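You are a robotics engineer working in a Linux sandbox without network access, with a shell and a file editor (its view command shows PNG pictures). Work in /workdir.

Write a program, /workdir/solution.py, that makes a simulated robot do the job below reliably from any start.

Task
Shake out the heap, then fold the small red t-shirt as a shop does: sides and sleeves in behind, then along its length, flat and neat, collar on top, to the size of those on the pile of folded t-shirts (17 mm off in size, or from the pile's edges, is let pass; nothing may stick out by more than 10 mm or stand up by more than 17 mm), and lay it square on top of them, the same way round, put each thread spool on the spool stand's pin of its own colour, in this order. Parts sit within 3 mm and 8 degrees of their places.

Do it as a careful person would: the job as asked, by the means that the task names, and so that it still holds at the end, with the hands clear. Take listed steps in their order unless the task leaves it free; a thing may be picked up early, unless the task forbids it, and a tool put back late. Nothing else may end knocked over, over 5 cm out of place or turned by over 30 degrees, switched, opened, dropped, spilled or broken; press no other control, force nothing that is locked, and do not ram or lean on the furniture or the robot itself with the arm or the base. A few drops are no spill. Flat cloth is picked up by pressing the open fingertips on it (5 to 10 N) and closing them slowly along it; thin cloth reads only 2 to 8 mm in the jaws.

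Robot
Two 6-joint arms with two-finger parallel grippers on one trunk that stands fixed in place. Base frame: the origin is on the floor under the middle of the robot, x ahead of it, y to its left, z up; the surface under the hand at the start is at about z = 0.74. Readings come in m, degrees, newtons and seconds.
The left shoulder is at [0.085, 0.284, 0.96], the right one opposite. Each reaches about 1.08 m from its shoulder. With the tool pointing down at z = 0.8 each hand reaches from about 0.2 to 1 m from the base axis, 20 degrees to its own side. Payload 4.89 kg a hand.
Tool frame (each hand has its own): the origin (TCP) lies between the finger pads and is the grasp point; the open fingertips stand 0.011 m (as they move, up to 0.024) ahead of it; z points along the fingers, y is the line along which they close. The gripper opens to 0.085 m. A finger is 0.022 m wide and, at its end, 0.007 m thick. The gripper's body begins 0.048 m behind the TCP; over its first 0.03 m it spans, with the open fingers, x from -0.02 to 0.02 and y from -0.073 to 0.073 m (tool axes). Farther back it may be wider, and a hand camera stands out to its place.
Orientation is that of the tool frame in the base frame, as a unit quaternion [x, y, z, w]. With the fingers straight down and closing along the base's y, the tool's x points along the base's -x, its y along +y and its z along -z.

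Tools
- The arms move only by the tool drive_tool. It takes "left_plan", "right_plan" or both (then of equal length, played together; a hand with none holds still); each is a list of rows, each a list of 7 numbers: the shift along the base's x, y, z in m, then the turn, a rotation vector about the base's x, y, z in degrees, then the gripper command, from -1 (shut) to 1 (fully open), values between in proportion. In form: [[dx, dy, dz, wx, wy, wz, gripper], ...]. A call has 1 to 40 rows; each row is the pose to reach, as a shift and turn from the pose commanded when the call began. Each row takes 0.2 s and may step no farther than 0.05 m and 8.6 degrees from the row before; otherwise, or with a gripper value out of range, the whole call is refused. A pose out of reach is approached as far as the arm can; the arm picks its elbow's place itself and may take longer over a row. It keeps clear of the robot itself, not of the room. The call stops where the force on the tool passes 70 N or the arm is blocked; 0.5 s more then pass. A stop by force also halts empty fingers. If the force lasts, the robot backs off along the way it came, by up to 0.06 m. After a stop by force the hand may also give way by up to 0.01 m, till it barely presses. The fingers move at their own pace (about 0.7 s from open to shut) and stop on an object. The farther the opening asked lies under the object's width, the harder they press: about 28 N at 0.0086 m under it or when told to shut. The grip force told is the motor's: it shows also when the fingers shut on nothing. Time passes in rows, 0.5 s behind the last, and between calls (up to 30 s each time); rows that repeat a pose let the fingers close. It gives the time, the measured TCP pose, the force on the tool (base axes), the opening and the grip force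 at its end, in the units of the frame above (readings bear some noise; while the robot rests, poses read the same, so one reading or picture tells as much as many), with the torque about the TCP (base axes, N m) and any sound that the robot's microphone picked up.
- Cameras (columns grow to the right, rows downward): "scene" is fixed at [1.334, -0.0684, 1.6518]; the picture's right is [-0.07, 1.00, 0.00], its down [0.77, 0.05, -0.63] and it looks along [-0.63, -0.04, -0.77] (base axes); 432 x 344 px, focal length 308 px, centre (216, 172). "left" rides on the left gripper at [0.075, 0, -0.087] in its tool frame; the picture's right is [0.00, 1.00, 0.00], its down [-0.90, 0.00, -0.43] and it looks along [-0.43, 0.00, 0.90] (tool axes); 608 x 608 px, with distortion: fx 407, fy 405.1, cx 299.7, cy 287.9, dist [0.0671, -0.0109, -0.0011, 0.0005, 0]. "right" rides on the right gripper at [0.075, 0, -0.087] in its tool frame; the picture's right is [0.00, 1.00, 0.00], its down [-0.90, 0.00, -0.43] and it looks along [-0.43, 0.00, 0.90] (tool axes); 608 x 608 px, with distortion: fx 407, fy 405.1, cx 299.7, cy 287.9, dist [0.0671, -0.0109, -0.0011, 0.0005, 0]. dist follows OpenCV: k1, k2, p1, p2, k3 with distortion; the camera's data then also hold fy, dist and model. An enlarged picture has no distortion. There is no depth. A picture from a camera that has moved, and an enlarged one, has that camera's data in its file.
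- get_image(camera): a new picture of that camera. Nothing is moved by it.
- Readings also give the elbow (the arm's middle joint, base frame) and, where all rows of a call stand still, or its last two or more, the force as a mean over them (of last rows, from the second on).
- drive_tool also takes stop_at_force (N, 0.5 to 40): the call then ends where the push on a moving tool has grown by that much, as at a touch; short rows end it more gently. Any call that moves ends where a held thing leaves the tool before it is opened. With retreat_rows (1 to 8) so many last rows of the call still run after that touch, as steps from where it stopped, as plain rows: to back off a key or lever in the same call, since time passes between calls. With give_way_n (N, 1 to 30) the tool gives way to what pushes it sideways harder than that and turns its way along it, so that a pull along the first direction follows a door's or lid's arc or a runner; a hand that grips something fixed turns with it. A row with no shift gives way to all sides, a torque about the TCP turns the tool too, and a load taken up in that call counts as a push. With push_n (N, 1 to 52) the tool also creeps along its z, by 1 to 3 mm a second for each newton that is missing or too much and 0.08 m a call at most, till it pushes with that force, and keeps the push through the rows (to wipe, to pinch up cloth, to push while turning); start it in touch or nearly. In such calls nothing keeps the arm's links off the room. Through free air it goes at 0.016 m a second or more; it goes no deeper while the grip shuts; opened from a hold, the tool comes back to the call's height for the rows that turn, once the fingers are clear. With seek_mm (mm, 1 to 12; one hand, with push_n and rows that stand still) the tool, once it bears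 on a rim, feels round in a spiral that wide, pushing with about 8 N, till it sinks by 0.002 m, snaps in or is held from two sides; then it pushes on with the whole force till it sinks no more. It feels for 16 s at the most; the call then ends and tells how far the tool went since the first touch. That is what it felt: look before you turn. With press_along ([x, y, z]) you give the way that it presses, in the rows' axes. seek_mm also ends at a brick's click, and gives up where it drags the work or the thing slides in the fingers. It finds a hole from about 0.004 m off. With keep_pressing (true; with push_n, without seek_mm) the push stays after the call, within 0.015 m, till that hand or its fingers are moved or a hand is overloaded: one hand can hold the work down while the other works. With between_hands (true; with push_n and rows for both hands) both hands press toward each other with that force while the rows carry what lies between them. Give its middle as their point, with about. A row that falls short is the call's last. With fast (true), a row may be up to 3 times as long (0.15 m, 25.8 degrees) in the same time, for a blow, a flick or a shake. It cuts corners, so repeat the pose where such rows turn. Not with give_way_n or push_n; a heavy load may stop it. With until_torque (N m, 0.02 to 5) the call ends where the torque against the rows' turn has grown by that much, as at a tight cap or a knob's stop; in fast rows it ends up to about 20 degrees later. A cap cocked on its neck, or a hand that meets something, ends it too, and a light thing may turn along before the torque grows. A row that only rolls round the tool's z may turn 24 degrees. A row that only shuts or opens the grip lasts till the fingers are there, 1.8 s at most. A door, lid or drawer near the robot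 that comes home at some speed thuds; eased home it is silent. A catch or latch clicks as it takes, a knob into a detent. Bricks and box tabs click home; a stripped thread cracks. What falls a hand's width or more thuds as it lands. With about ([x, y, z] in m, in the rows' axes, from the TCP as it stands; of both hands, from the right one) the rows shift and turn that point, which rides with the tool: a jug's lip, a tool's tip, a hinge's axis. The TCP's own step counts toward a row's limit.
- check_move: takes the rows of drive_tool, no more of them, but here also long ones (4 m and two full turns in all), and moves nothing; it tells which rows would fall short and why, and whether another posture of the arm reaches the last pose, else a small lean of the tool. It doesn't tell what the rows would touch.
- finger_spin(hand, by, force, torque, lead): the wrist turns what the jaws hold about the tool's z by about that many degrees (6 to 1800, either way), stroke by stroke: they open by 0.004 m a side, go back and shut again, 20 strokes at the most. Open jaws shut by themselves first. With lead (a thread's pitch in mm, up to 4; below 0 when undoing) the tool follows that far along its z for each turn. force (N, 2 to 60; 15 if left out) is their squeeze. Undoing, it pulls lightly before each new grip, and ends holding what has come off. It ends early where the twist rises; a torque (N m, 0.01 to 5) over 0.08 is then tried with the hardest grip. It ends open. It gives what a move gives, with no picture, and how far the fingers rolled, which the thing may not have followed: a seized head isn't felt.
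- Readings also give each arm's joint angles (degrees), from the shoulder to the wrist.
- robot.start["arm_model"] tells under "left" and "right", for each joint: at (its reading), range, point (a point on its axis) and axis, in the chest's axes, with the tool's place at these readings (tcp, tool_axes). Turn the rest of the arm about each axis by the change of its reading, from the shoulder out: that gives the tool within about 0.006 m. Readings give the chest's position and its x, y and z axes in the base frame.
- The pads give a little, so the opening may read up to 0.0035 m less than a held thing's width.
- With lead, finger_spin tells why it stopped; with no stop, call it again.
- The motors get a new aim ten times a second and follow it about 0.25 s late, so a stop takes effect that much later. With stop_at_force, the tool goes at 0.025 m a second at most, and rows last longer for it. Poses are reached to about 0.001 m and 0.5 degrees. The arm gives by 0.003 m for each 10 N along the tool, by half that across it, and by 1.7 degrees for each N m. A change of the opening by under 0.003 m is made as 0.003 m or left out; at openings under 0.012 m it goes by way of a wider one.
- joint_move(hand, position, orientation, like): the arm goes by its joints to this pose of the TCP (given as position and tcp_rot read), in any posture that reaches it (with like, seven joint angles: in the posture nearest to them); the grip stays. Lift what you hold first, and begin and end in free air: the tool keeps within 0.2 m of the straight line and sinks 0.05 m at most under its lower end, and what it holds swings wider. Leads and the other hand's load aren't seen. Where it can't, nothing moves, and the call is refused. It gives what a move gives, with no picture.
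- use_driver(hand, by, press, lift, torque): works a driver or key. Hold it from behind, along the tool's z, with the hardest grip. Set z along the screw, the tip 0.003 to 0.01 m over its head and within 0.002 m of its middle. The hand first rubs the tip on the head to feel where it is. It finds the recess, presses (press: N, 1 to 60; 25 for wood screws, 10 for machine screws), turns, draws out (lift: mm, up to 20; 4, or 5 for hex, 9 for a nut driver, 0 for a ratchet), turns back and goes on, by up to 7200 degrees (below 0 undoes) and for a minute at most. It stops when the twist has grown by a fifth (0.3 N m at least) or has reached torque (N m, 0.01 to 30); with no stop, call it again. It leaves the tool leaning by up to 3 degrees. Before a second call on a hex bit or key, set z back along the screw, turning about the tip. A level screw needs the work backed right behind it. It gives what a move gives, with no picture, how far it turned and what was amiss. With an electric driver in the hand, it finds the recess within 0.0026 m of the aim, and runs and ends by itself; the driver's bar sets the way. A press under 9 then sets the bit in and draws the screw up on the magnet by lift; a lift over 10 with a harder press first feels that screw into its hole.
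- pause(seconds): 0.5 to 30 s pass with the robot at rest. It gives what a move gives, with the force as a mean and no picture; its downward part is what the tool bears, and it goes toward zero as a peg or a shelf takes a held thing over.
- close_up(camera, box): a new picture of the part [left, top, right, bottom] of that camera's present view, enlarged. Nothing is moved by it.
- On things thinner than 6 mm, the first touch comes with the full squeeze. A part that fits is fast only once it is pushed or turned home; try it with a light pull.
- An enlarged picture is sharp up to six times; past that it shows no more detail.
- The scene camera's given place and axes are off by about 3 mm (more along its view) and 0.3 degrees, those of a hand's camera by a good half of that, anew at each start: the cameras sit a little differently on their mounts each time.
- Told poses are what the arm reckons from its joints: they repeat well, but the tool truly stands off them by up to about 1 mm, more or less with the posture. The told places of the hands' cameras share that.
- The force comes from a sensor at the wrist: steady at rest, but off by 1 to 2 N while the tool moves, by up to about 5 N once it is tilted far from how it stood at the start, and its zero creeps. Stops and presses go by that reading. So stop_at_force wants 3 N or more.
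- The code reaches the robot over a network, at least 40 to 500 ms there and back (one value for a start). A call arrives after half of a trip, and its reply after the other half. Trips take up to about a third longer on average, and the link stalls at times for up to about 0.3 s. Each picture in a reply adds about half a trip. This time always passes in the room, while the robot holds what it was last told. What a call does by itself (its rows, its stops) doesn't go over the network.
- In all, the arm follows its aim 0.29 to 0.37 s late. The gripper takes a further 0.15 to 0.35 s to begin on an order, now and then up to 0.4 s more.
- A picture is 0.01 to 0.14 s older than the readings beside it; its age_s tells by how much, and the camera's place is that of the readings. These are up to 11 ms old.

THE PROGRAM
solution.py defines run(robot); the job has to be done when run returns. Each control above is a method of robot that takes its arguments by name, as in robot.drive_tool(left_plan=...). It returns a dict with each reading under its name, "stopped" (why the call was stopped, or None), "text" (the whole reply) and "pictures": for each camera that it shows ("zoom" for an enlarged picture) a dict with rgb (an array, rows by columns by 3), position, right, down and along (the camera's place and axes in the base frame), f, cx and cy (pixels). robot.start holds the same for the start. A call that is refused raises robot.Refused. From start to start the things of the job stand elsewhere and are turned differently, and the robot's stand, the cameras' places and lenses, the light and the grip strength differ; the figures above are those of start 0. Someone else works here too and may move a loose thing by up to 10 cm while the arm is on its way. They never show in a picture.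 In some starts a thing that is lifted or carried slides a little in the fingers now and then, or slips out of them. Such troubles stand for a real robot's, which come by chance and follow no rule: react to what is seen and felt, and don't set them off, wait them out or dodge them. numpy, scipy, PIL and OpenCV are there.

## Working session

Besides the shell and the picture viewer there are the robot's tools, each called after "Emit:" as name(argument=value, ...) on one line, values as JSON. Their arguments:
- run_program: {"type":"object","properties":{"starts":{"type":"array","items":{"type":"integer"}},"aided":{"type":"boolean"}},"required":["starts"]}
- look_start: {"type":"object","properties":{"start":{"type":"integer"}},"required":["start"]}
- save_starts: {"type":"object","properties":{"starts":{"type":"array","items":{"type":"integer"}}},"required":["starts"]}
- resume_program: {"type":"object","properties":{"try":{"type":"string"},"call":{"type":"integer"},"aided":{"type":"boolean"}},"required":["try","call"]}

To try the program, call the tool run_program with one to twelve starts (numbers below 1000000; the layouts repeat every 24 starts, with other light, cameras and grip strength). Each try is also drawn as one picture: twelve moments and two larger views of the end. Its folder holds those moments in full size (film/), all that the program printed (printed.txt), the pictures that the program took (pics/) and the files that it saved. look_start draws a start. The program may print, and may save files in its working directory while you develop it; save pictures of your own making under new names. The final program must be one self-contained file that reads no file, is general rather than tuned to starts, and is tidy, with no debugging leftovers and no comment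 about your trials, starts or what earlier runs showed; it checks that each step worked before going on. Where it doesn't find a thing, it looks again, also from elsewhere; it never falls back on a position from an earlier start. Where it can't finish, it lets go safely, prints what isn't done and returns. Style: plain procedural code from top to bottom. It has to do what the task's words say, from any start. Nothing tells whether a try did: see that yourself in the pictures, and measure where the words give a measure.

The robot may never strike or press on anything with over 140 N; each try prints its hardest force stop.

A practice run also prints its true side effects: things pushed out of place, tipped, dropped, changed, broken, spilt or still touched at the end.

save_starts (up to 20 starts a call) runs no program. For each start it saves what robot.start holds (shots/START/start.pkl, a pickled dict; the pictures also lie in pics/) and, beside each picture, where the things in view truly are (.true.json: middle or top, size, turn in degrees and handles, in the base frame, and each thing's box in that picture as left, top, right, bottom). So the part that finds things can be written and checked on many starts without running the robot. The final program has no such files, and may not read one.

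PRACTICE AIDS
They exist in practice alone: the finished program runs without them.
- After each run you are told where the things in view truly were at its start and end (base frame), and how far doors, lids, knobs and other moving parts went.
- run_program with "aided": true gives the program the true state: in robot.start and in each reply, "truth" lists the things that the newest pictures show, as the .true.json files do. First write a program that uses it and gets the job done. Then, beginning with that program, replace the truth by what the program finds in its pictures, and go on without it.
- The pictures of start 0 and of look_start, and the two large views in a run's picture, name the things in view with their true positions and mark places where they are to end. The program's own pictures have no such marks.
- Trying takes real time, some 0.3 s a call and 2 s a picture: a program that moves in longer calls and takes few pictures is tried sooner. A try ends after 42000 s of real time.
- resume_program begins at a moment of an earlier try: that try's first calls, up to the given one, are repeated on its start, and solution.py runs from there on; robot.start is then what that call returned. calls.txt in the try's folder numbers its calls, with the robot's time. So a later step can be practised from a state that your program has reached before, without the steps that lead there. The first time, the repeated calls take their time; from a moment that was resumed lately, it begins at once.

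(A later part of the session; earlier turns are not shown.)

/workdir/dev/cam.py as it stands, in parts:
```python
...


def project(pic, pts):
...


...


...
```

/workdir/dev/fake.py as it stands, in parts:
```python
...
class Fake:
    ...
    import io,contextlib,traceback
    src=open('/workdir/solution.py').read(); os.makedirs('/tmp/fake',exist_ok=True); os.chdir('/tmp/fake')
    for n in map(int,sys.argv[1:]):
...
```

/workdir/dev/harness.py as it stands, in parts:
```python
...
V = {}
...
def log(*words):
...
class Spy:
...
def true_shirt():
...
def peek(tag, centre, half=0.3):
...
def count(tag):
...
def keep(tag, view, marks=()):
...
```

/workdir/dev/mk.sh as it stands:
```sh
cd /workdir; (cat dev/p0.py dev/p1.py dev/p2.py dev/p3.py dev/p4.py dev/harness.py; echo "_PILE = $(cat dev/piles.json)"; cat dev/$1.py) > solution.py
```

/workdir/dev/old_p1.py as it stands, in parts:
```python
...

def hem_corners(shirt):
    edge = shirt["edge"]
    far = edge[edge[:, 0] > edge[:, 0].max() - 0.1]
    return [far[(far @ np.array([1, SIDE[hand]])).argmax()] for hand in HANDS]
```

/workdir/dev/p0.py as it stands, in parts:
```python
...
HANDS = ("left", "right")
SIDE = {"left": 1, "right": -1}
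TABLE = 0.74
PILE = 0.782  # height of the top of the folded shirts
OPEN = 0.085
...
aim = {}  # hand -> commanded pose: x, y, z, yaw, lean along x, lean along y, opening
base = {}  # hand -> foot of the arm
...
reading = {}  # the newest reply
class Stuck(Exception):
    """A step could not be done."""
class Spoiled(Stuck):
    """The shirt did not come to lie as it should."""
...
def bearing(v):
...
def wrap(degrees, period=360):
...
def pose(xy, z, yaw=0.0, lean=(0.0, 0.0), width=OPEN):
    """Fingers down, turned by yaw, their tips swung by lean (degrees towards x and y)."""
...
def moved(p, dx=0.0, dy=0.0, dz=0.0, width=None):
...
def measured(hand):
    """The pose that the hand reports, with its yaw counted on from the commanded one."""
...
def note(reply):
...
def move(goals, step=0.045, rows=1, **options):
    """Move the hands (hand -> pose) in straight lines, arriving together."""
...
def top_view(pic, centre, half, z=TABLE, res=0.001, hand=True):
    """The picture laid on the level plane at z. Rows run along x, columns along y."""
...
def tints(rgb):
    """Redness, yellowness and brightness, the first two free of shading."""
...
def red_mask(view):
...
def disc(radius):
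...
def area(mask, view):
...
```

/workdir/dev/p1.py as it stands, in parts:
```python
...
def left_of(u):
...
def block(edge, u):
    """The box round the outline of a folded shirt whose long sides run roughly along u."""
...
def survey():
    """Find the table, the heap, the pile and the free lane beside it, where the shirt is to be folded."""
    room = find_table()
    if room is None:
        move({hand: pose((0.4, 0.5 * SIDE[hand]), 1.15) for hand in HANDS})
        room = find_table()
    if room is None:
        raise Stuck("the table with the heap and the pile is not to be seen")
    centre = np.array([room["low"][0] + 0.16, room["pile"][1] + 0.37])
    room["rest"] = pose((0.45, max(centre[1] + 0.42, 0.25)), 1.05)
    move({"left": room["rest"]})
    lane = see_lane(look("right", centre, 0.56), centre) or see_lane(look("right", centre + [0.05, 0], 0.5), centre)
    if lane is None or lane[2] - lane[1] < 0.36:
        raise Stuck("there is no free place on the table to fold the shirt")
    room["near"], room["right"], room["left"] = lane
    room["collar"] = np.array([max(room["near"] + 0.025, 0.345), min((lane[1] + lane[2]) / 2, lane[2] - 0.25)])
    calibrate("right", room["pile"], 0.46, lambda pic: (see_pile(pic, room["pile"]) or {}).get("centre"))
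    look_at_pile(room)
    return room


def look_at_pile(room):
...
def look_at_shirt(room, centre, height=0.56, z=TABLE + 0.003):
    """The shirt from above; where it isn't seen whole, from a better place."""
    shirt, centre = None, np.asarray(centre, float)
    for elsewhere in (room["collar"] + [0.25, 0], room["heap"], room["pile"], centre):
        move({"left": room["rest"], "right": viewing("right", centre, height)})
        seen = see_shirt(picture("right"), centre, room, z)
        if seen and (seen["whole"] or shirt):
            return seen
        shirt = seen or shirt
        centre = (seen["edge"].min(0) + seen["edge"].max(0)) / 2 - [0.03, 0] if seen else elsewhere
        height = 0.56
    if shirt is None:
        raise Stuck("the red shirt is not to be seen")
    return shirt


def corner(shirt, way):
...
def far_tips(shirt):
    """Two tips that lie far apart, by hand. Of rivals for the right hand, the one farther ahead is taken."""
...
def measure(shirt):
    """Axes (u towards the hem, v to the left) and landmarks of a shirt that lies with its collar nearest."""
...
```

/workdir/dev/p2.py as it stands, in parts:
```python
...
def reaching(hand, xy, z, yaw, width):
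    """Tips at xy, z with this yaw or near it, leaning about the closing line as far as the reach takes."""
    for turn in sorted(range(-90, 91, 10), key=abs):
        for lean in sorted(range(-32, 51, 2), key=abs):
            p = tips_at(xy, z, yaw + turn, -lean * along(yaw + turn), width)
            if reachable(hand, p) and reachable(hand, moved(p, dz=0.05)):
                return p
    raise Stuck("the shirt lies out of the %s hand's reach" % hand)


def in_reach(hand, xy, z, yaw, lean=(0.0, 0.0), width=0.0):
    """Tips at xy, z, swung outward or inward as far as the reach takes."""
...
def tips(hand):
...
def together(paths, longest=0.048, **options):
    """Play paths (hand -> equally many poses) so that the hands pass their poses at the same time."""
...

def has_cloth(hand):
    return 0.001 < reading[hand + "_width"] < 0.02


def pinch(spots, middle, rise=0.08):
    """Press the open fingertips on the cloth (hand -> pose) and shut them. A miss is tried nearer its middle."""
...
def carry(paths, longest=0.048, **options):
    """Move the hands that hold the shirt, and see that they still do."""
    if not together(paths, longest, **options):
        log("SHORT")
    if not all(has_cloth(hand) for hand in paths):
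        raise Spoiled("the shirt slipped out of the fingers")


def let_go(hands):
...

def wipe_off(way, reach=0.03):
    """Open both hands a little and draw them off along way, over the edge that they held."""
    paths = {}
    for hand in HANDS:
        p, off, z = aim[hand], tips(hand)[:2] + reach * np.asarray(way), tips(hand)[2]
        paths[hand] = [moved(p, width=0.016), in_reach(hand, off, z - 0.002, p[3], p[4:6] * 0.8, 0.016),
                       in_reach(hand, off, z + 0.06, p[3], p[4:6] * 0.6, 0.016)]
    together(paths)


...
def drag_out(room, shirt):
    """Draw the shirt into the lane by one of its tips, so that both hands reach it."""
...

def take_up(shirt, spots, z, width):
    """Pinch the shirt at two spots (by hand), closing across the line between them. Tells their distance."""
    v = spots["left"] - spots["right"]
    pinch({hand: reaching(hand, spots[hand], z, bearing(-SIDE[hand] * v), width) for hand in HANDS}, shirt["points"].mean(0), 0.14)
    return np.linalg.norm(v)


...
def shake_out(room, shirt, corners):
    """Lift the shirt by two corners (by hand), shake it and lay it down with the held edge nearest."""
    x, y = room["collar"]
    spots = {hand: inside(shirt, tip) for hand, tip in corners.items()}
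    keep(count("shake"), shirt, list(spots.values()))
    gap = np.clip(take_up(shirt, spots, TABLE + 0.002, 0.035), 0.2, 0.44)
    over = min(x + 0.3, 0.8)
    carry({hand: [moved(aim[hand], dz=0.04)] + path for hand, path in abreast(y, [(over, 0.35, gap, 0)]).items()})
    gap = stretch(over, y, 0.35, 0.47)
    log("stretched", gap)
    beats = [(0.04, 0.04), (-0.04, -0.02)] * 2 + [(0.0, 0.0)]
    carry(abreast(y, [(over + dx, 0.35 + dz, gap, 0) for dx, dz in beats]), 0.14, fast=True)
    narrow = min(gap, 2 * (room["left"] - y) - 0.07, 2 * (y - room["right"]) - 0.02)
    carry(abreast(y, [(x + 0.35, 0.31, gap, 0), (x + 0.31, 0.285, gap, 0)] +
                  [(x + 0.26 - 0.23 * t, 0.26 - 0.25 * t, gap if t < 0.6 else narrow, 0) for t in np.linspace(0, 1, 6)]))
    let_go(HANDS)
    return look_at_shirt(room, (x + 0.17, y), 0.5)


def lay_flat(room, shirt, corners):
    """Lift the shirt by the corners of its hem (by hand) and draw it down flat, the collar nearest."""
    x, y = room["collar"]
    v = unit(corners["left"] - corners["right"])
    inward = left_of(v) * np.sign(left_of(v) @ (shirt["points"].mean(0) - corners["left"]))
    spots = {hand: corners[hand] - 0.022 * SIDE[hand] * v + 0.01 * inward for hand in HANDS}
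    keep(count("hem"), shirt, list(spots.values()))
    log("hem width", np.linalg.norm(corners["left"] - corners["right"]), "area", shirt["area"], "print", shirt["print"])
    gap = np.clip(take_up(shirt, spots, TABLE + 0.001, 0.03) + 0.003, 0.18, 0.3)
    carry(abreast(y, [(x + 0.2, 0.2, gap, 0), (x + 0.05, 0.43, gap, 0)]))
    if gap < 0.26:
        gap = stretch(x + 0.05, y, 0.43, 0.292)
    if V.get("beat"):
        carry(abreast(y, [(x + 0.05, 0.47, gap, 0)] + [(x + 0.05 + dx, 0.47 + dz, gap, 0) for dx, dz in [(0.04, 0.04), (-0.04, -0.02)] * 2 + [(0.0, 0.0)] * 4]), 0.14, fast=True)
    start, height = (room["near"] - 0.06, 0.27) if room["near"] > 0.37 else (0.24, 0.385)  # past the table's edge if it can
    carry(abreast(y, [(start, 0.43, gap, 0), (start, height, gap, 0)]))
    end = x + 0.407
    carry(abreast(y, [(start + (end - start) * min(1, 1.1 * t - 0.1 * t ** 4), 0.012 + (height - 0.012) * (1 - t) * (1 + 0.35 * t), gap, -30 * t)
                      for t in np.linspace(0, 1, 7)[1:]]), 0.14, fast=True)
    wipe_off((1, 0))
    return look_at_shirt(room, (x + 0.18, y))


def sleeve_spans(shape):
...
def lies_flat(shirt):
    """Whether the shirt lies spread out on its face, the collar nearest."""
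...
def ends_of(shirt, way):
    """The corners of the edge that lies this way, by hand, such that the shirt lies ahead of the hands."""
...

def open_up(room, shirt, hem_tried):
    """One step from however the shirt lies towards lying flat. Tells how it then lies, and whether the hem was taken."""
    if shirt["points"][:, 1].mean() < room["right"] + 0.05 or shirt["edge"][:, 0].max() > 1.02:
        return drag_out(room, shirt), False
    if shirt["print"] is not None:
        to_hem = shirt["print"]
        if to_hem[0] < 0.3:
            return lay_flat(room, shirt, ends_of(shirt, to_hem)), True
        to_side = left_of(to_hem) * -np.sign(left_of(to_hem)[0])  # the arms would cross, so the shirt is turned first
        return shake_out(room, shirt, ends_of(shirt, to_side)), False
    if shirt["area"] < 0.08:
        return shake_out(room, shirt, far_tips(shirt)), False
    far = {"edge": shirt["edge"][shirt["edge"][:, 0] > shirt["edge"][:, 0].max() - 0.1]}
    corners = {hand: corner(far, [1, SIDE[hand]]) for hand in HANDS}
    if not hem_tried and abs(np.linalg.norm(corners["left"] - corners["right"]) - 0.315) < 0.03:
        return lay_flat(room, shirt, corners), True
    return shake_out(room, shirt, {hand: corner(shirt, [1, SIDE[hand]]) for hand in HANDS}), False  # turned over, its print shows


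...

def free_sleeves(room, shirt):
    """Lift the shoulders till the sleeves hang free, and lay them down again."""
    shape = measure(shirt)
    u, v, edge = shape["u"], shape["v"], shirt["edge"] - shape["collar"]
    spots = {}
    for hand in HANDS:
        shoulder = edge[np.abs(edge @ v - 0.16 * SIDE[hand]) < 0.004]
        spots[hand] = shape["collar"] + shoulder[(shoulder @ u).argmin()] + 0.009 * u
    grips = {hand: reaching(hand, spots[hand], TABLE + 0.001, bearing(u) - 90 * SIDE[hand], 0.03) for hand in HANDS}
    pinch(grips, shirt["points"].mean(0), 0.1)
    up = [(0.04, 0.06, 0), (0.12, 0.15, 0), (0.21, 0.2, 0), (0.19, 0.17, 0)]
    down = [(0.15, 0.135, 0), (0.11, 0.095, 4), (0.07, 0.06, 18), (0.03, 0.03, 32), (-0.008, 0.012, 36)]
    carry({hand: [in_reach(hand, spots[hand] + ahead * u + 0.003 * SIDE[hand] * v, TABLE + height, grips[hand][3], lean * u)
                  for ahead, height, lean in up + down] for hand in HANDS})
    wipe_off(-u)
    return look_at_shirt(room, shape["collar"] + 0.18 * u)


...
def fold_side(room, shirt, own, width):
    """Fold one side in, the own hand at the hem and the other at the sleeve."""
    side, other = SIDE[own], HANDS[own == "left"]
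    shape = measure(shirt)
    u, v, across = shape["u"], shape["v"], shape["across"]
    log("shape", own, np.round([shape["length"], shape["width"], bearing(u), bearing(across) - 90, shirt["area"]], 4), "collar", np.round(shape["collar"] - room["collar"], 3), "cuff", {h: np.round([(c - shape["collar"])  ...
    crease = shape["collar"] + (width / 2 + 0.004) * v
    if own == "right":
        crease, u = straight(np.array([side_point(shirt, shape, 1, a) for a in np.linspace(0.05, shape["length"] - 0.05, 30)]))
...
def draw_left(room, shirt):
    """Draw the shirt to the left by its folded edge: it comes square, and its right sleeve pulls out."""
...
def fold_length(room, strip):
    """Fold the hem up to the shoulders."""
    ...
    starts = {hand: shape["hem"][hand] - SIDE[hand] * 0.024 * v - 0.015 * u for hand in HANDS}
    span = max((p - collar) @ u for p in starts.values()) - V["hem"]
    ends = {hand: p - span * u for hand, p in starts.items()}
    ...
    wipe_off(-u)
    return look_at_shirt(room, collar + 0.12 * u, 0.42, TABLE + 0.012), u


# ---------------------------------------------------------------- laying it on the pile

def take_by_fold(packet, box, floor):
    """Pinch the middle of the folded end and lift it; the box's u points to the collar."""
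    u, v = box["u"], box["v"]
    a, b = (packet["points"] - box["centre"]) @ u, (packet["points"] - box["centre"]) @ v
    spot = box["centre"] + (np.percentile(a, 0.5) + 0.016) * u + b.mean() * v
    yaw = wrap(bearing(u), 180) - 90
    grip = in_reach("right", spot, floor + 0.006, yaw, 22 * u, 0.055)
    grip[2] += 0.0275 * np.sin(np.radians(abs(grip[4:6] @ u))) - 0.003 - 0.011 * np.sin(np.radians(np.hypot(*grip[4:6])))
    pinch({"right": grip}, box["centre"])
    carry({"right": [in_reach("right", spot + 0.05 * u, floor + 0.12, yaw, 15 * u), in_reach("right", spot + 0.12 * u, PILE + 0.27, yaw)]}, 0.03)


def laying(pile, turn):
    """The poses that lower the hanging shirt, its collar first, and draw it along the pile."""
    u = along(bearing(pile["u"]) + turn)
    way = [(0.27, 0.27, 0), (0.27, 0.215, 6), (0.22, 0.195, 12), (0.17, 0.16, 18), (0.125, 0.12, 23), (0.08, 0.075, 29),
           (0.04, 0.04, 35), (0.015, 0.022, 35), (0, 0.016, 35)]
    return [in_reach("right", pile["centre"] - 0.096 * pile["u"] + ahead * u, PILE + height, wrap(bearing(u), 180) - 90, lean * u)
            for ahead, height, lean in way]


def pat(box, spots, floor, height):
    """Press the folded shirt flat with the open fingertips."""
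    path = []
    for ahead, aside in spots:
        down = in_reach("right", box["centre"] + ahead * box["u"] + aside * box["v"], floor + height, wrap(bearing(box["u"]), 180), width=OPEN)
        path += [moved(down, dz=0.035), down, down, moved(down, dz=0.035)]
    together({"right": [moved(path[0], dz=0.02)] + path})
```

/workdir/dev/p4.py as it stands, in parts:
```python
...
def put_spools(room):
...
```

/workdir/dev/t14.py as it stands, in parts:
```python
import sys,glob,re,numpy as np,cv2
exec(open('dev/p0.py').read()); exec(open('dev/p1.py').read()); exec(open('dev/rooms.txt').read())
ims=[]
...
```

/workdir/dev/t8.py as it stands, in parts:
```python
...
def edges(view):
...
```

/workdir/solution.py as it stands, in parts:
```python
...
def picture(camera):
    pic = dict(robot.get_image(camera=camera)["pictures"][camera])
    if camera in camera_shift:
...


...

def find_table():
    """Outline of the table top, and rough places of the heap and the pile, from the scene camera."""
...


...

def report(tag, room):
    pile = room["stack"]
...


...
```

View /workdir/view/m.png

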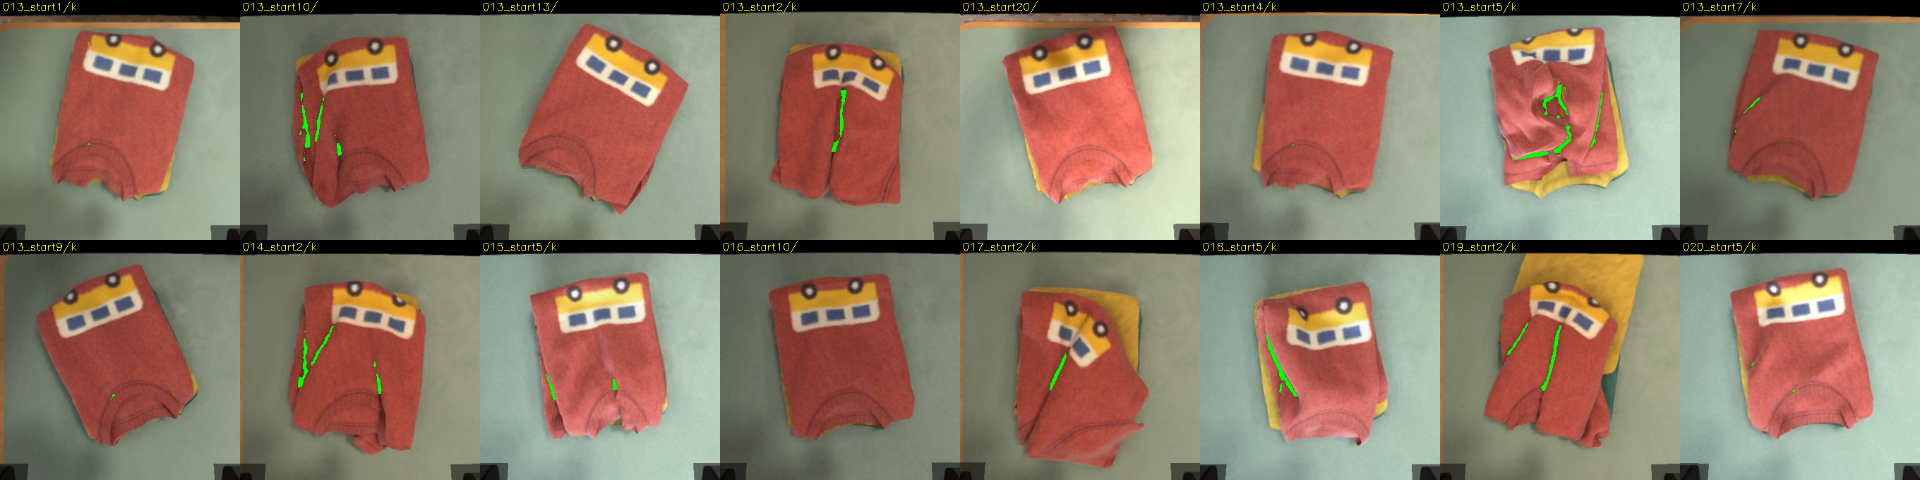

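```bash
cd /workdir; cp dev/p2.py dev/old3_p2.py; cp dev/p1.py dev/old3_p1.py; python3 - <<'E'
import re
s=open('dev/p2.py').read()
def rep(a,b):
    global s
    assert s.count(a)==1,(a,s.count(a))
    s=s.replace(a,b)
def cut(start,end,new):
    global s
    i=s.index(start); j=s.index(end,i) if end else len(s)
    s=s[:i]+new+s[j:]
rep('''raise Stuck("the shirt lies out of the %s hand's reach" % hand)''','''raise Spoiled("the shirt lies out of the %s hand's reach" % hand)''')
rep('''    if not together(paths, longest, **options):
        log("SHORT")
    if not all(has_cloth(hand) for hand in paths):
        raise Spoiled("the shirt slipped out of the fingers")
''','''    together(paths, longest, **options)
    expect(all(has_cloth(hand) for hand in paths), "the shirt slipped out of the fingers")
''')
rep('''def has_cloth(hand):''','''def expect(condition, complaint):
    if not condition:
        raise Spoiled(complaint)


def has_cloth(hand):''')
rep('''def wipe_off(way''','''def set_down(room):
    """Lay down in the lane what the hands still hold in the air, and open them."""
    x, y = room["collar"]
    holding = [hand for hand in HANDS if has_cloth(hand) and tips(hand)[2] > TABLE + 0.1]
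    empty = [hand for hand in HANDS if hand not in holding]
    if empty:
        let_go(empty)
        move({hand: room["rest"][hand] for hand in empty})
    if holding:
        aside = {hand: y + SIDE[hand] * 0.1 * (len(holding) - 1) for hand in holding}
        together({hand: [in_reach(hand, xy, TABLE + height, aim[hand][3]) for xy, height in
                         ((tips(hand)[:2], 0.5), ((x + 0.3, aside[hand]), 0.4), ((x + 0.05, aside[hand]), 0.02))] for hand in holding})
        let_go(holding)


def wipe_off(way''')
rep('''def take_up(shirt''','''def on_pile(room, points, margin):
    pile = room["stack"]
    offset = points - pile["centre"]
    return (np.abs(offset @ pile["u"]) < pile["length"] / 2 + margin) & (np.abs(offset @ pile["v"]) < pile["width"] / 2 + margin)


def take_off_pile(room):
    """Lift the shirt off the pile by its collar end, so that it falls open, and lay it in the lane."""
    pile, (x, y) = room["stack"], room["collar"]
    points = look_at_shirt(room, pile["centre"], 0.44, PILE + 0.012)["points"]
    spot = points[np.linalg.norm(points - pile["centre"] - 0.075 * pile["u"], axis=1).argmin()]
    yaw = wrap(bearing(pile["u"]), 180)
    pinch({"right": reaching("right", spot, PILE + V.get("off", 0.008), yaw, 0.03)}, pile["centre"])
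    over = min(x + 0.3, 0.8)
    stations = [(spot - 0.08 * pile["u"], 0.2), (pile["centre"], 0.5), ((over, y), 0.5)]
    carry({"right": [in_reach("right", xy, TABLE + height, yaw) for xy, height in stations]})
    peek(count("hang"), (over, y, 1.0), 0.35)
    carry({"right": [in_reach("right", xy, TABLE + height, yaw) for xy, height in (((x + 0.4, y), 0.38), ((x + 0.02, y), 0.015))]})
    let_go(["right"])
    return look_at_shirt(room, (x + 0.18, y))


def take_up(shirt''')
rep('''    gap = np.clip(take_up(shirt, spots, TABLE + 0.002, 0.035), 0.2, 0.44)''','''    gap = min(take_up(shirt, spots, TABLE + 0.002, 0.035), 0.44)''')
rep('''    gap = np.clip(take_up(shirt, spots, TABLE + 0.001, 0.03) + 0.003, 0.18, 0.3)''','''    gap = min(take_up(shirt, spots, TABLE + 0.001, 0.03) + 0.003, 0.3)''')
cut('''    if gap < 0.26:''','''    start, height = (room''','')
cut('''def open_up(''','''def free_sleeves(''','''def hem_corners(shirt):
    """The corners of the hem by hand, if it lies open such that the shirt can be laid on its face; else None."""
    if shirt["area"] < 0.085 or (shirt["print"] is not None and shirt["print"][0] > 0.3):
        return None
    if shirt["print"] is None:
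        far = {"edge": shirt["edge"][shirt["edge"][:, 0] > shirt["edge"][:, 0].max() - 0.1]}
        corners = {hand: corner(far, [1, SIDE[hand]]) for hand in HANDS}
    else:
        corners = ends_of(shirt, shirt["print"])
    return corners if abs(np.linalg.norm(corners["left"] - corners["right"]) - 0.317) < 0.026 else None


def loose_corners(shirt):
    """Two corners to shake the shirt by: those that hung lowest, or a side's if it has to be turned round."""
    to_hem = shirt["print"]
    if shirt["area"] > 0.085 and to_hem is not None and to_hem[0] > 0.3:
        pair = list(ends_of(shirt, left_of(to_hem) * (1 if to_hem[1] > 0 else -1)).values())
    else:
        pair = [corner(shirt, [1, side]) for side in (0.7, -0.7)]
    if np.linalg.norm(pair[0] - pair[1]) < 0.17:
        pair[1] = shirt["edge"][np.linalg.norm(shirt["edge"] - pair[0], axis=1).argmax()]
    return dict(zip(HANDS, sorted(pair, key=lambda tip: -tip[1])))


def open_up(room, shirt, last):
    """One step from however the shirt lies towards lying flat. Tells how it then lies, and what was done."""
    if on_pile(room, shirt["points"], -0.02).mean() > 0.2:
        return take_off_pile(room), "hung"
    hem = hem_corners(shirt) if last != "laid" else None
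    corners = hem or (far_tips(shirt) if last == "dragged" else loose_corners(shirt))
    beside = shirt["points"][:, 1].mean() < room["right"] + 0.05 or on_pile(room, np.array(list(corners.values())), 0.02).any()
    if last is None or (beside and last != "dragged"):
        return drag_out(room, shirt), "dragged"
    if hem:
        return lay_flat(room, shirt, hem), "laid"
    return shake_out(room, shirt, corners), "hung"


def spread(room, shirt, last):
    """Shake the shirt out till it lies flat on its face."""
    for _ in range(V.get("steps", 24)):
        try:
            shirt, last = open_up(room, shirt, last)
        except Spoiled:
            log("SPOILED in spread", __import__("sys").exc_info()[1])
            set_down(room)
            shirt, last = look_at_shirt(room, room["collar"] + [0.2, 0]), None
        if lies_flat(shirt):
            keep(count("flat"), shirt)
            return shirt
    keep(count("notflat"), shirt)
    raise Stuck("the shirt could not be spread out")


''')
rep('''    crease = shape["collar"] + (width / 2 + 0.004) * v''','''    crease = shape["collar"] + (width / 2 - 0.003) * v''')
rep('''- V["hem"]''','''- 0.044''')
rep('''    return look_at_shirt(room, collar + 0.12 * u, 0.42, TABLE + 0.012), u
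''','''    return look_at_shirt(room, collar + 0.12 * u, 0.42, TABLE + 0.012)


def expect_strip(shirt, width, slack):
    """See that the shirt lies at its full length, this wide in the body."""
    shape = measure(shirt)
    log("strip?", np.round([shape["length"], shape["width"], width, shirt["area"]], 4))
    expect(abs(shape["length"] - 0.445) < 0.025 and abs(shape["width"] - width) < slack, "a side of the shirt is folded badly")


def fold_up(room, shirt):
    """Fold the spread shirt to the pile's size. It then lies on its face, the collar nearest."""
    pile = room["stack"]
    for _ in range(3):
        shirt = free_sleeves(room, shirt)
        keep(count("freed"), shirt)
        expect(lies_flat(shirt), "the shirt does not lie flat")
        if min(sleeve_spans(measure(shirt))) > 0.222:
            break
    half_folded = (measure(shirt)["width"] + pile["width"]) / 2
    shirt = fold_side(room, shirt, "left", pile["width"])
    expect_strip(shirt, half_folded, 0.025)
    shirt = draw_left(room, shirt)
    expect_strip(shirt, half_folded, 0.025)
    shirt = fold_side(room, shirt, "right", pile["width"])
    expect_strip(shirt, pile["width"], 0.016)
    packet = fold_length(room, shirt)
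    keep(count("packet"), packet)
    box = block(packet["edge"], np.array([-1.0, 0.0]))
    log("packet", np.round([box["length"], box["width"], wrap(bearing(box["u"]) - 180), packet["area"]], 4))
    expect(abs(box["length"] - pile["length"]) < 0.03 and abs(box["width"] - pile["width"]) < 0.03, "the fold has not the pile's size")
    return packet
''')
cut('''def take_by_fold(''',None,'''def take_by_fold(packet):
    """Pinch the middle of the far, folded end. Tells the poses that lift the shirt till it hangs."""
    box = block(packet["edge"], np.array([-1.0, 0.0]))
    u, v = box["u"], box["v"]
    a, b = (packet["points"] - box["centre"]) @ u, (packet["points"] - box["centre"]) @ v
    spot = box["centre"] + (np.percentile(a, 0.5) + 0.015) * u + b.mean() * v
    yaw = wrap(bearing(u), 180) - 90
    grip = in_reach("right", spot, TABLE + 0.006, yaw, 22 * u, 0.055)
    grip[2] += 0.0275 * np.sin(np.radians(abs(grip[4:6] @ u))) - 0.003 - 0.011 * np.sin(np.radians(np.hypot(*grip[4:6])))
    pinch({"right": grip}, box["centre"])
    return [in_reach("right", spot + 0.05 * u, TABLE + 0.12, yaw, 15 * u), in_reach("right", spot + 0.12 * u, PILE + 0.26, yaw)]


def lay_down(pile, lift):
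    """Carry the shirt over the pile and lower it, its collar first, drawing it along the pile."""
    u = pile["u"]
    way = [(0.27, 0.26, 0)] * 3 + [(0.27, 0.215, 6), (0.22, 0.195, 12), (0.17, 0.16, 18), (0.125, 0.12, 23), (0.08, 0.075, 29),
                                   (0.04, 0.04, 35), (0.015, 0.022, 35), (0, 0.016, 35)]
    path = [in_reach("right", pile["centre"] + (ahead - 0.091) * u, PILE + height, wrap(bearing(u), 180) - 90, lean * u)
            for ahead, height, lean in way]
    carry({"right": lift + path[:3]})
    peek(count("hanging"), (*tips("right")[:2], 0.92), 0.2)
    carry({"right": path[3:]})
    p = aim["right"]
    together({"right": [moved(p, width=0.03), moved(p, *-0.035 * u, 0.006, 0.03), moved(p, *-0.05 * u, 0.08, 0.03)]})


def look_at_stack(room):
    """The shirt on the pile: its box, the areas of its creases and its print, and its outline about the pile's middle."""
    pile = room["stack"]
    shirt = look_at_shirt(room, pile["centre"], 0.44, PILE + 0.014)
    ahead = (shirt["xy"] - pile["centre"]) @ pile["u"]
    red, hull = red_mask(shirt), np.zeros(shirt["mask"].shape, np.uint8)
    cv2.fillConvexPoly(hull, cv2.convexHull(cv2.findNonZero(shirt["mask"].astype(np.uint8))), 1)
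    shade = cv2.morphologyEx(np.log(tints(shirt["rgb"])[2]), cv2.MORPH_BLACKHAT, disc(5))
    chest = (cv2.erode((red & shirt["mask"]).astype(np.uint8), disc(6)) > 0) & (np.abs(ahead) < 0.048)
    stack = block(shirt["edge"], pile["u"])
    stack.update(edge=shirt["edge"] - pile["centre"], creases=area(chest & (shade > 0.15), shirt),
                 print=area((cv2.erode(hull, disc(10)) > 0) & ~red & (ahead < 0), shirt))
    report(room, shirt, stack)
    return stack


def edges_of(pile):
    """The pile's four edges: the outward way and the distance from its middle."""
    return [(sign * pile[way], pile[size] / 2) for way, size in (("u", "length"), ("v", "width")) for sign in (1, -1)]


def expect_stacked(pile, stack, slack):
    """See that the shirt lies on the pile face up and smooth, within slack of its edges."""
    expect(stack["print"] > 0.003 and stack["creases"] < 0.00022, "the shirt does not lie smoothly on the pile")
    expect(all(abs((stack["edge"] @ way).max() - reach) < slack for way, reach in edges_of(pile)), "the shirt does not lie square on the pile")


def pat(box):
    """Press the shirt on the pile flat with the open fingertips."""
    spots = [(0.07, 0), (0.035, 0), (0, 0), (-0.04, 0), (-0.092, 0), (-0.092, 0.035), (-0.092, -0.035), (0.035, -0.033), (0.035, 0.033)]
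    path = []
    for ahead, aside in spots:
        down = in_reach("right", box["centre"] + ahead * box["u"] + aside * box["v"], PILE + 0.009, wrap(bearing(box["u"]), 180), width=OPEN)
        path += [moved(down, dz=0.07)] * 2 + [down] * 2 + [moved(down, dz=0.07)] * 2
    together({"right": path})


def nudge(pile, stack):
    """Push in the edge that overhangs the pile most, with the sides of the fingertips. Tells whether one did."""
    overhangs = []
    for way, reach in edges_of(pile):
        for station in (-0.045, 0.045) if reach < pile["length"] / 2 else (0.0,):
            out = stack["edge"][np.abs(stack["edge"] @ left_of(way) - station) < 0.055] @ way
            overhangs.append((out.max() - reach, -out.min() - reach, pile["centre"] + station * left_of(way) + reach * way, way))
    over, opposite, spot, way = max(overhangs, key=lambda o: o[0] if o[0] - o[1] > 0.008 else -1)
    if over < 0.007 or over - opposite <= 0.008:
        return False
    log("PUSH", np.round([over, opposite], 4), round(bearing(way) - bearing(pile["u"])))
    at = lambda out, z: in_reach("right", spot + (out + 0.011) * way, PILE + z, wrap(bearing(way), 180), width=OPEN)
    clear, home = over + 0.012, max(0.0, (over + opposite) / 2 - 0.002)
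    together({"right": [at(clear, 0.07), at(clear, 0.07), at(clear, 0.0)]})
    together({"right": [at(home, 0.0), at(home, 0.0), at(clear, 0.0), at(clear, 0.07)]}, 0.008)
    return True


def stack_up(room, packet):
    """Lay the folded shirt on the pile, face up, pat it flat and push it square."""
    look_at_pile(room)
    pile = room["stack"]
    lay_down(pile, take_by_fold(look_at_shirt(room, packet["points"].mean(0), 0.42, TABLE + 0.012)))
    stack = look_at_stack(room)
    expect(stack["print"] > 0.002, "the shirt did not come to lie on the pile")
    pat(stack)
    stack = look_at_stack(room)
    expect_stacked(pile, stack, 0.03)
    for _ in range(3):
        if not nudge(pile, stack):
            break
        stack = look_at_stack(room)
    peek(count("end"), (*pile["centre"], 0.79), 0.2)
    expect_stacked(pile, stack, 0.017)


def do_shirt(room):
    """Shake the shirt out, fold it and stack it. If it doesn't come out well, begin again."""
    shirt, last = look_at_shirt(room, room["heap"], 0.40), None
    for _ in range(4):
        try:
            return stack_up(room, fold_up(room, spread(room, shirt, last)))
        except Spoiled as why:
            log("SPOILED", why)
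            complaint = str(why)
            set_down(room)
            shirt, last = look_at_shirt(room, room["collar"] + [0.2, 0]), "hung"
    raise Stuck(complaint)
''')
open('dev/p2.py','w').write(s)

s=open('dev/p1.py').read()
rep('''    room["rest"] = pose((0.45, max(centre[1] + 0.42, 0.25)), 1.05)
    move({"left": room["rest"]})
''','''    room["rest"] = {"left": pose((0.45, max(centre[1] + 0.42, 0.25)), 1.05), "right": pose((0.45, min(room["pile"][1], -0.35)), 1.1)}
    move({"left": room["rest"]["left"]})
''')
rep('''move({"left": room["rest"], "right"''','''move({"left": room["rest"]["left"], "right"''')
open('dev/p1.py','w').write(s)
E
cat > dev/p5.py <<'E'


# ---------------------------------------------------------------- the job

def run(the_robot):
    global robot
    robot = the_robot
    robot = Spy(robot)
    for memory in (aim, base, camera_shift):
        memory.clear()
    note(robot.start)
    for hand in HANDS:
        aim[hand] = measured(hand)
        base[hand] = np.array(reading["chest position"]) + [0.06, 0.42 * SIDE[hand], 0]
    to_do, room = ["the red shirt folded on the pile", "the spools on their pins"], None
    try:
        room = survey()
        log("room", room)
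        do_shirt(room)
        to_do.pop(0)
        move(room["rest"])
        put_spools(room)
        print("Done.")
    except (Stuck, robot.Refused) as why:
        print("Not done: %s (%s)." % (", ".join(to_do), why))
        if room:
            set_down(room)
E
python3 - <<'E'
s=open('/workdir/dev/harness.py').read()
if 'def report' not in s:
    s+='''

def report(room, shirt, stack):
    pile = room["stack"]
    d = stack["centre"] - pile["centre"]
    log("RESULT off", np.round([d @ pile["u"] * 1000, d @ pile["v"] * 1000, wrap(bearing(stack["u"]) - bearing(pile["u"]))], 1), "size", np.round([stack["length"] * 1000, stack["width"] * 1000]),
        "over", [round(((stack["edge"] @ w).max() - r) * 1000) for w, r in edges_of(pile)], "creases", round(stack["creases"] * 1e6), "print", round(stack["print"], 4))
    if robot.truth:
        t = true_shirt()
        f = lambda p: (int(round((np.array(p[:2]) - pile["centre"]) @ pile["u"] * 1000)), int(round((np.array(p[:2]) - pile["centre"]) @ pile["v"] * 1000)))
        log("TRUE top", round((t["top_z"] - PILE) * 1000), "neck", f(t["neck"]), "corners", sorted(f(c) for c in t["corners"]), "hem", [f(c) for c in t["own_corners"][:2]])
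    v = top_view(shirt["pic"], pile["centre"], 0.17, PILE + 0.014, 0.0008)
    R = pile["centre"] + np.array([[a * pile["length"] / 2, b * pile["width"] / 2] for a, b in ((1, 1), (1, -1), (-1, -1), (-1, 1))]) @ np.array([pile["u"], pile["v"]])
    v["rgb"] = v["rgb"].copy()
    cv2.polylines(v["rgb"], [((R - v["origin"]) / v["res"])[:, ::-1].astype(np.int32)], True, (0, 0, 255))
    keep(count("stack"), v)
    keep("Zlast", v)
'''
    open('/workdir/dev/harness.py','w').write(s)
E
cat > dev/full.sh <<'E'
cd /workdir; (cat dev/p0.py dev/p1.py dev/p2.py dev/p3.py dev/p4.py dev/p5.py dev/harness.py; echo "_PILE = $(cat dev/piles.json)"; [ -n "$1" ] && cat dev/$1.py) > solution.py; python3 -m pyflakes solution.py 2>/dev/null || python3 -c "import ast;ast.parse(open('solution.py').read())"
E
sh dev/full.sh; grep -n "room\[\"rest\"\]" solution.py
```

```text
359:    room["rest"] = {"left": pose((0.45, max(centre[1] + 0.42, 0.25)), 1.05), "right": pose((0.45, min(room["pile"][1], -0.35)), 1.1)}
360:    move({"left": room["rest"]["left"]})
411:        move({"left": room["rest"]["left"], "right": viewing("right", centre, height)})
547:        move({hand: room["rest"][hand] for hand in empty})
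1341:        move(room["rest"])
```

```bash
cd /workdir; cat > dev/fake2.py <<'E'
"""Dry run with the shirt's shape chosen by the step that looks at it."""
import sys,os,inspect,traceback,numpy as np,cv2
sys.path.insert(0,'/workdir/dev'); from fake import Fake
from cam import project
src=open('/workdir/solution.py').read(); os.makedirs('/tmp/fake',exist_ok=True); os.chdir('/tmp/fake')
for n in map(int,sys.argv[1:]):
    g={}; exec(compile(src,'/workdir/solution.py','exec'),g); f=Fake(n); f.pile=g['_PILE'][str(n)]
    if os.path.exists('log.txt'): os.remove('log.txt')
    R={}
    def stub():
        b=[x for x in f.truth if 'board' in x['name']][0]['centre']; lo,hi=g['_COR'][n]; px,py,pa=f.pile
        room=g['find_table'](); room.update(near=b[0]-0.225,right=lo,left=hi,rest={'left':g['pose']((0.45,0.4),1.05),'right':g['pose']((0.45,min(py,-.35)),1.1)},pile=np.array([px,py]),collar=np.array([max(b[0]-0.2,0.345),min((lo+hi)/2,hi-0.25)]))
        room['stack']=dict(centre=room['pile'],u=g['along'](pa),v=g['along'](pa+90),length=0.218,width=0.18); R.update(room); return room
    g['survey']=stub; g['look_at_pile']=lambda room:None; g['put_spools']=lambda room:None
    old=f.get_image; S={'stack':0}
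    def gi(camera):
        out=old(camera)
        if camera=='scene': return out
        st=inspect.stack(); names=[x.function for x in st]; who=names[names.index('look_at_shirt')+1]; fr=st[names.index('look_at_shirt')+1].frame
        p=out['pictures'][camera]; im=np.zeros((608,608,3),np.uint8)+np.array([150,170,150],np.uint8); c=R['collar']; z=0.743; pr=None
        H=np.array([[0.015,0],[0,0.05],[0.045,0.15],[0.105,0.245],[0.185,0.2],[0.18,0.162],[0.44,0.162]]); full=np.vstack([H,H[::-1]*[1,-1]])
        rect=lambda a,b,w:np.array([[a,-w],[a,w],[b,w],[b,-w]])
        pile=R['stack']; A=np.array([pile['u'],pile['v']])
        if who=='do_shirt' and not S['stack']: P=np.array([x for x in f.truth if 'red t-' in x['name']][0]['corners'])[:,:2]
        elif who=='drag_out': P=np.array([[0,0.02],[0.08,-0.02],[0.14,-0.24],[0,-0.2]])+[min(R['near']+0.4,0.85),c[1]+0.1]
        elif who=='shake_out': P=rect(0,0.33,0.16)+c
        elif who in('lay_flat','free_sleeves'): P=full+c
        elif who=='draw_left' or (who=='fold_side' and fr.f_locals['own']=='left'): P=np.c_[full[:,0],np.minimum(full[:,1],0.09)]+c+[0,0.12*(who=='draw_left')]
        elif who=='fold_side' : P=rect(0,0.445,0.09)+c+[0,.12]
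        elif who=='take_off_pile' and 'spot' in fr.f_locals: P=rect(0,0.42,0.1)+c
        elif who in('fold_length','stack_up'): P=rect(0,0.225,0.09)+c+[0,.12]
        else:
            S['stack']+=who=='look_at_stack'; off=np.array([0,0.04 if S['stack']<3 else [0.012,-0.011,0][S['stack']%3]]); z=0.796
            P=(rect(-.112,.112,.09)+off)@A+pile['centre']; pr=(rect(-.1,-.04,.055)+off)@A+pile['centre']
        cv2.fillPoly(im,[project(p,np.c_[P,np.full(len(P),z)]).astype(np.int32)],(190,80,70))
        if pr is not None: cv2.fillPoly(im,[project(p,np.c_[pr,np.full(4,z)]).astype(np.int32)],(230,230,220))
        p['rgb']=im; return out
    f.get_image=gi
    try: g['run'](f); print(n,'ok',f.st['time_s'],[l.strip()[:40] for l in open('log.txt') if l.startswith(('SPOILED','PUSH'))])
    except Exception: print(n); traceback.print_exc(limit=-3)
E
python3 dev/fake2.py 0 3 9 20
```

```text
Done.
0 ok 397.1 ['SPOILED the shirt does not lie square on', 'PUSH [ 0.012 -0.011] -90']
Done.
3 ok 395.9 ['SPOILED the shirt does not lie square on', 'PUSH [ 0.0123 -0.0099] -90']
Done.
9 ok 207.2 ['PUSH [ 0.0132 -0.011 ] 90', 'PUSH [ 0.0123 -0.01  ] -90']
Done.
20 ok 400.9 ['SPOILED the shirt does not lie square on', 'PUSH [ 0.0119 -0.0102] -90']
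```

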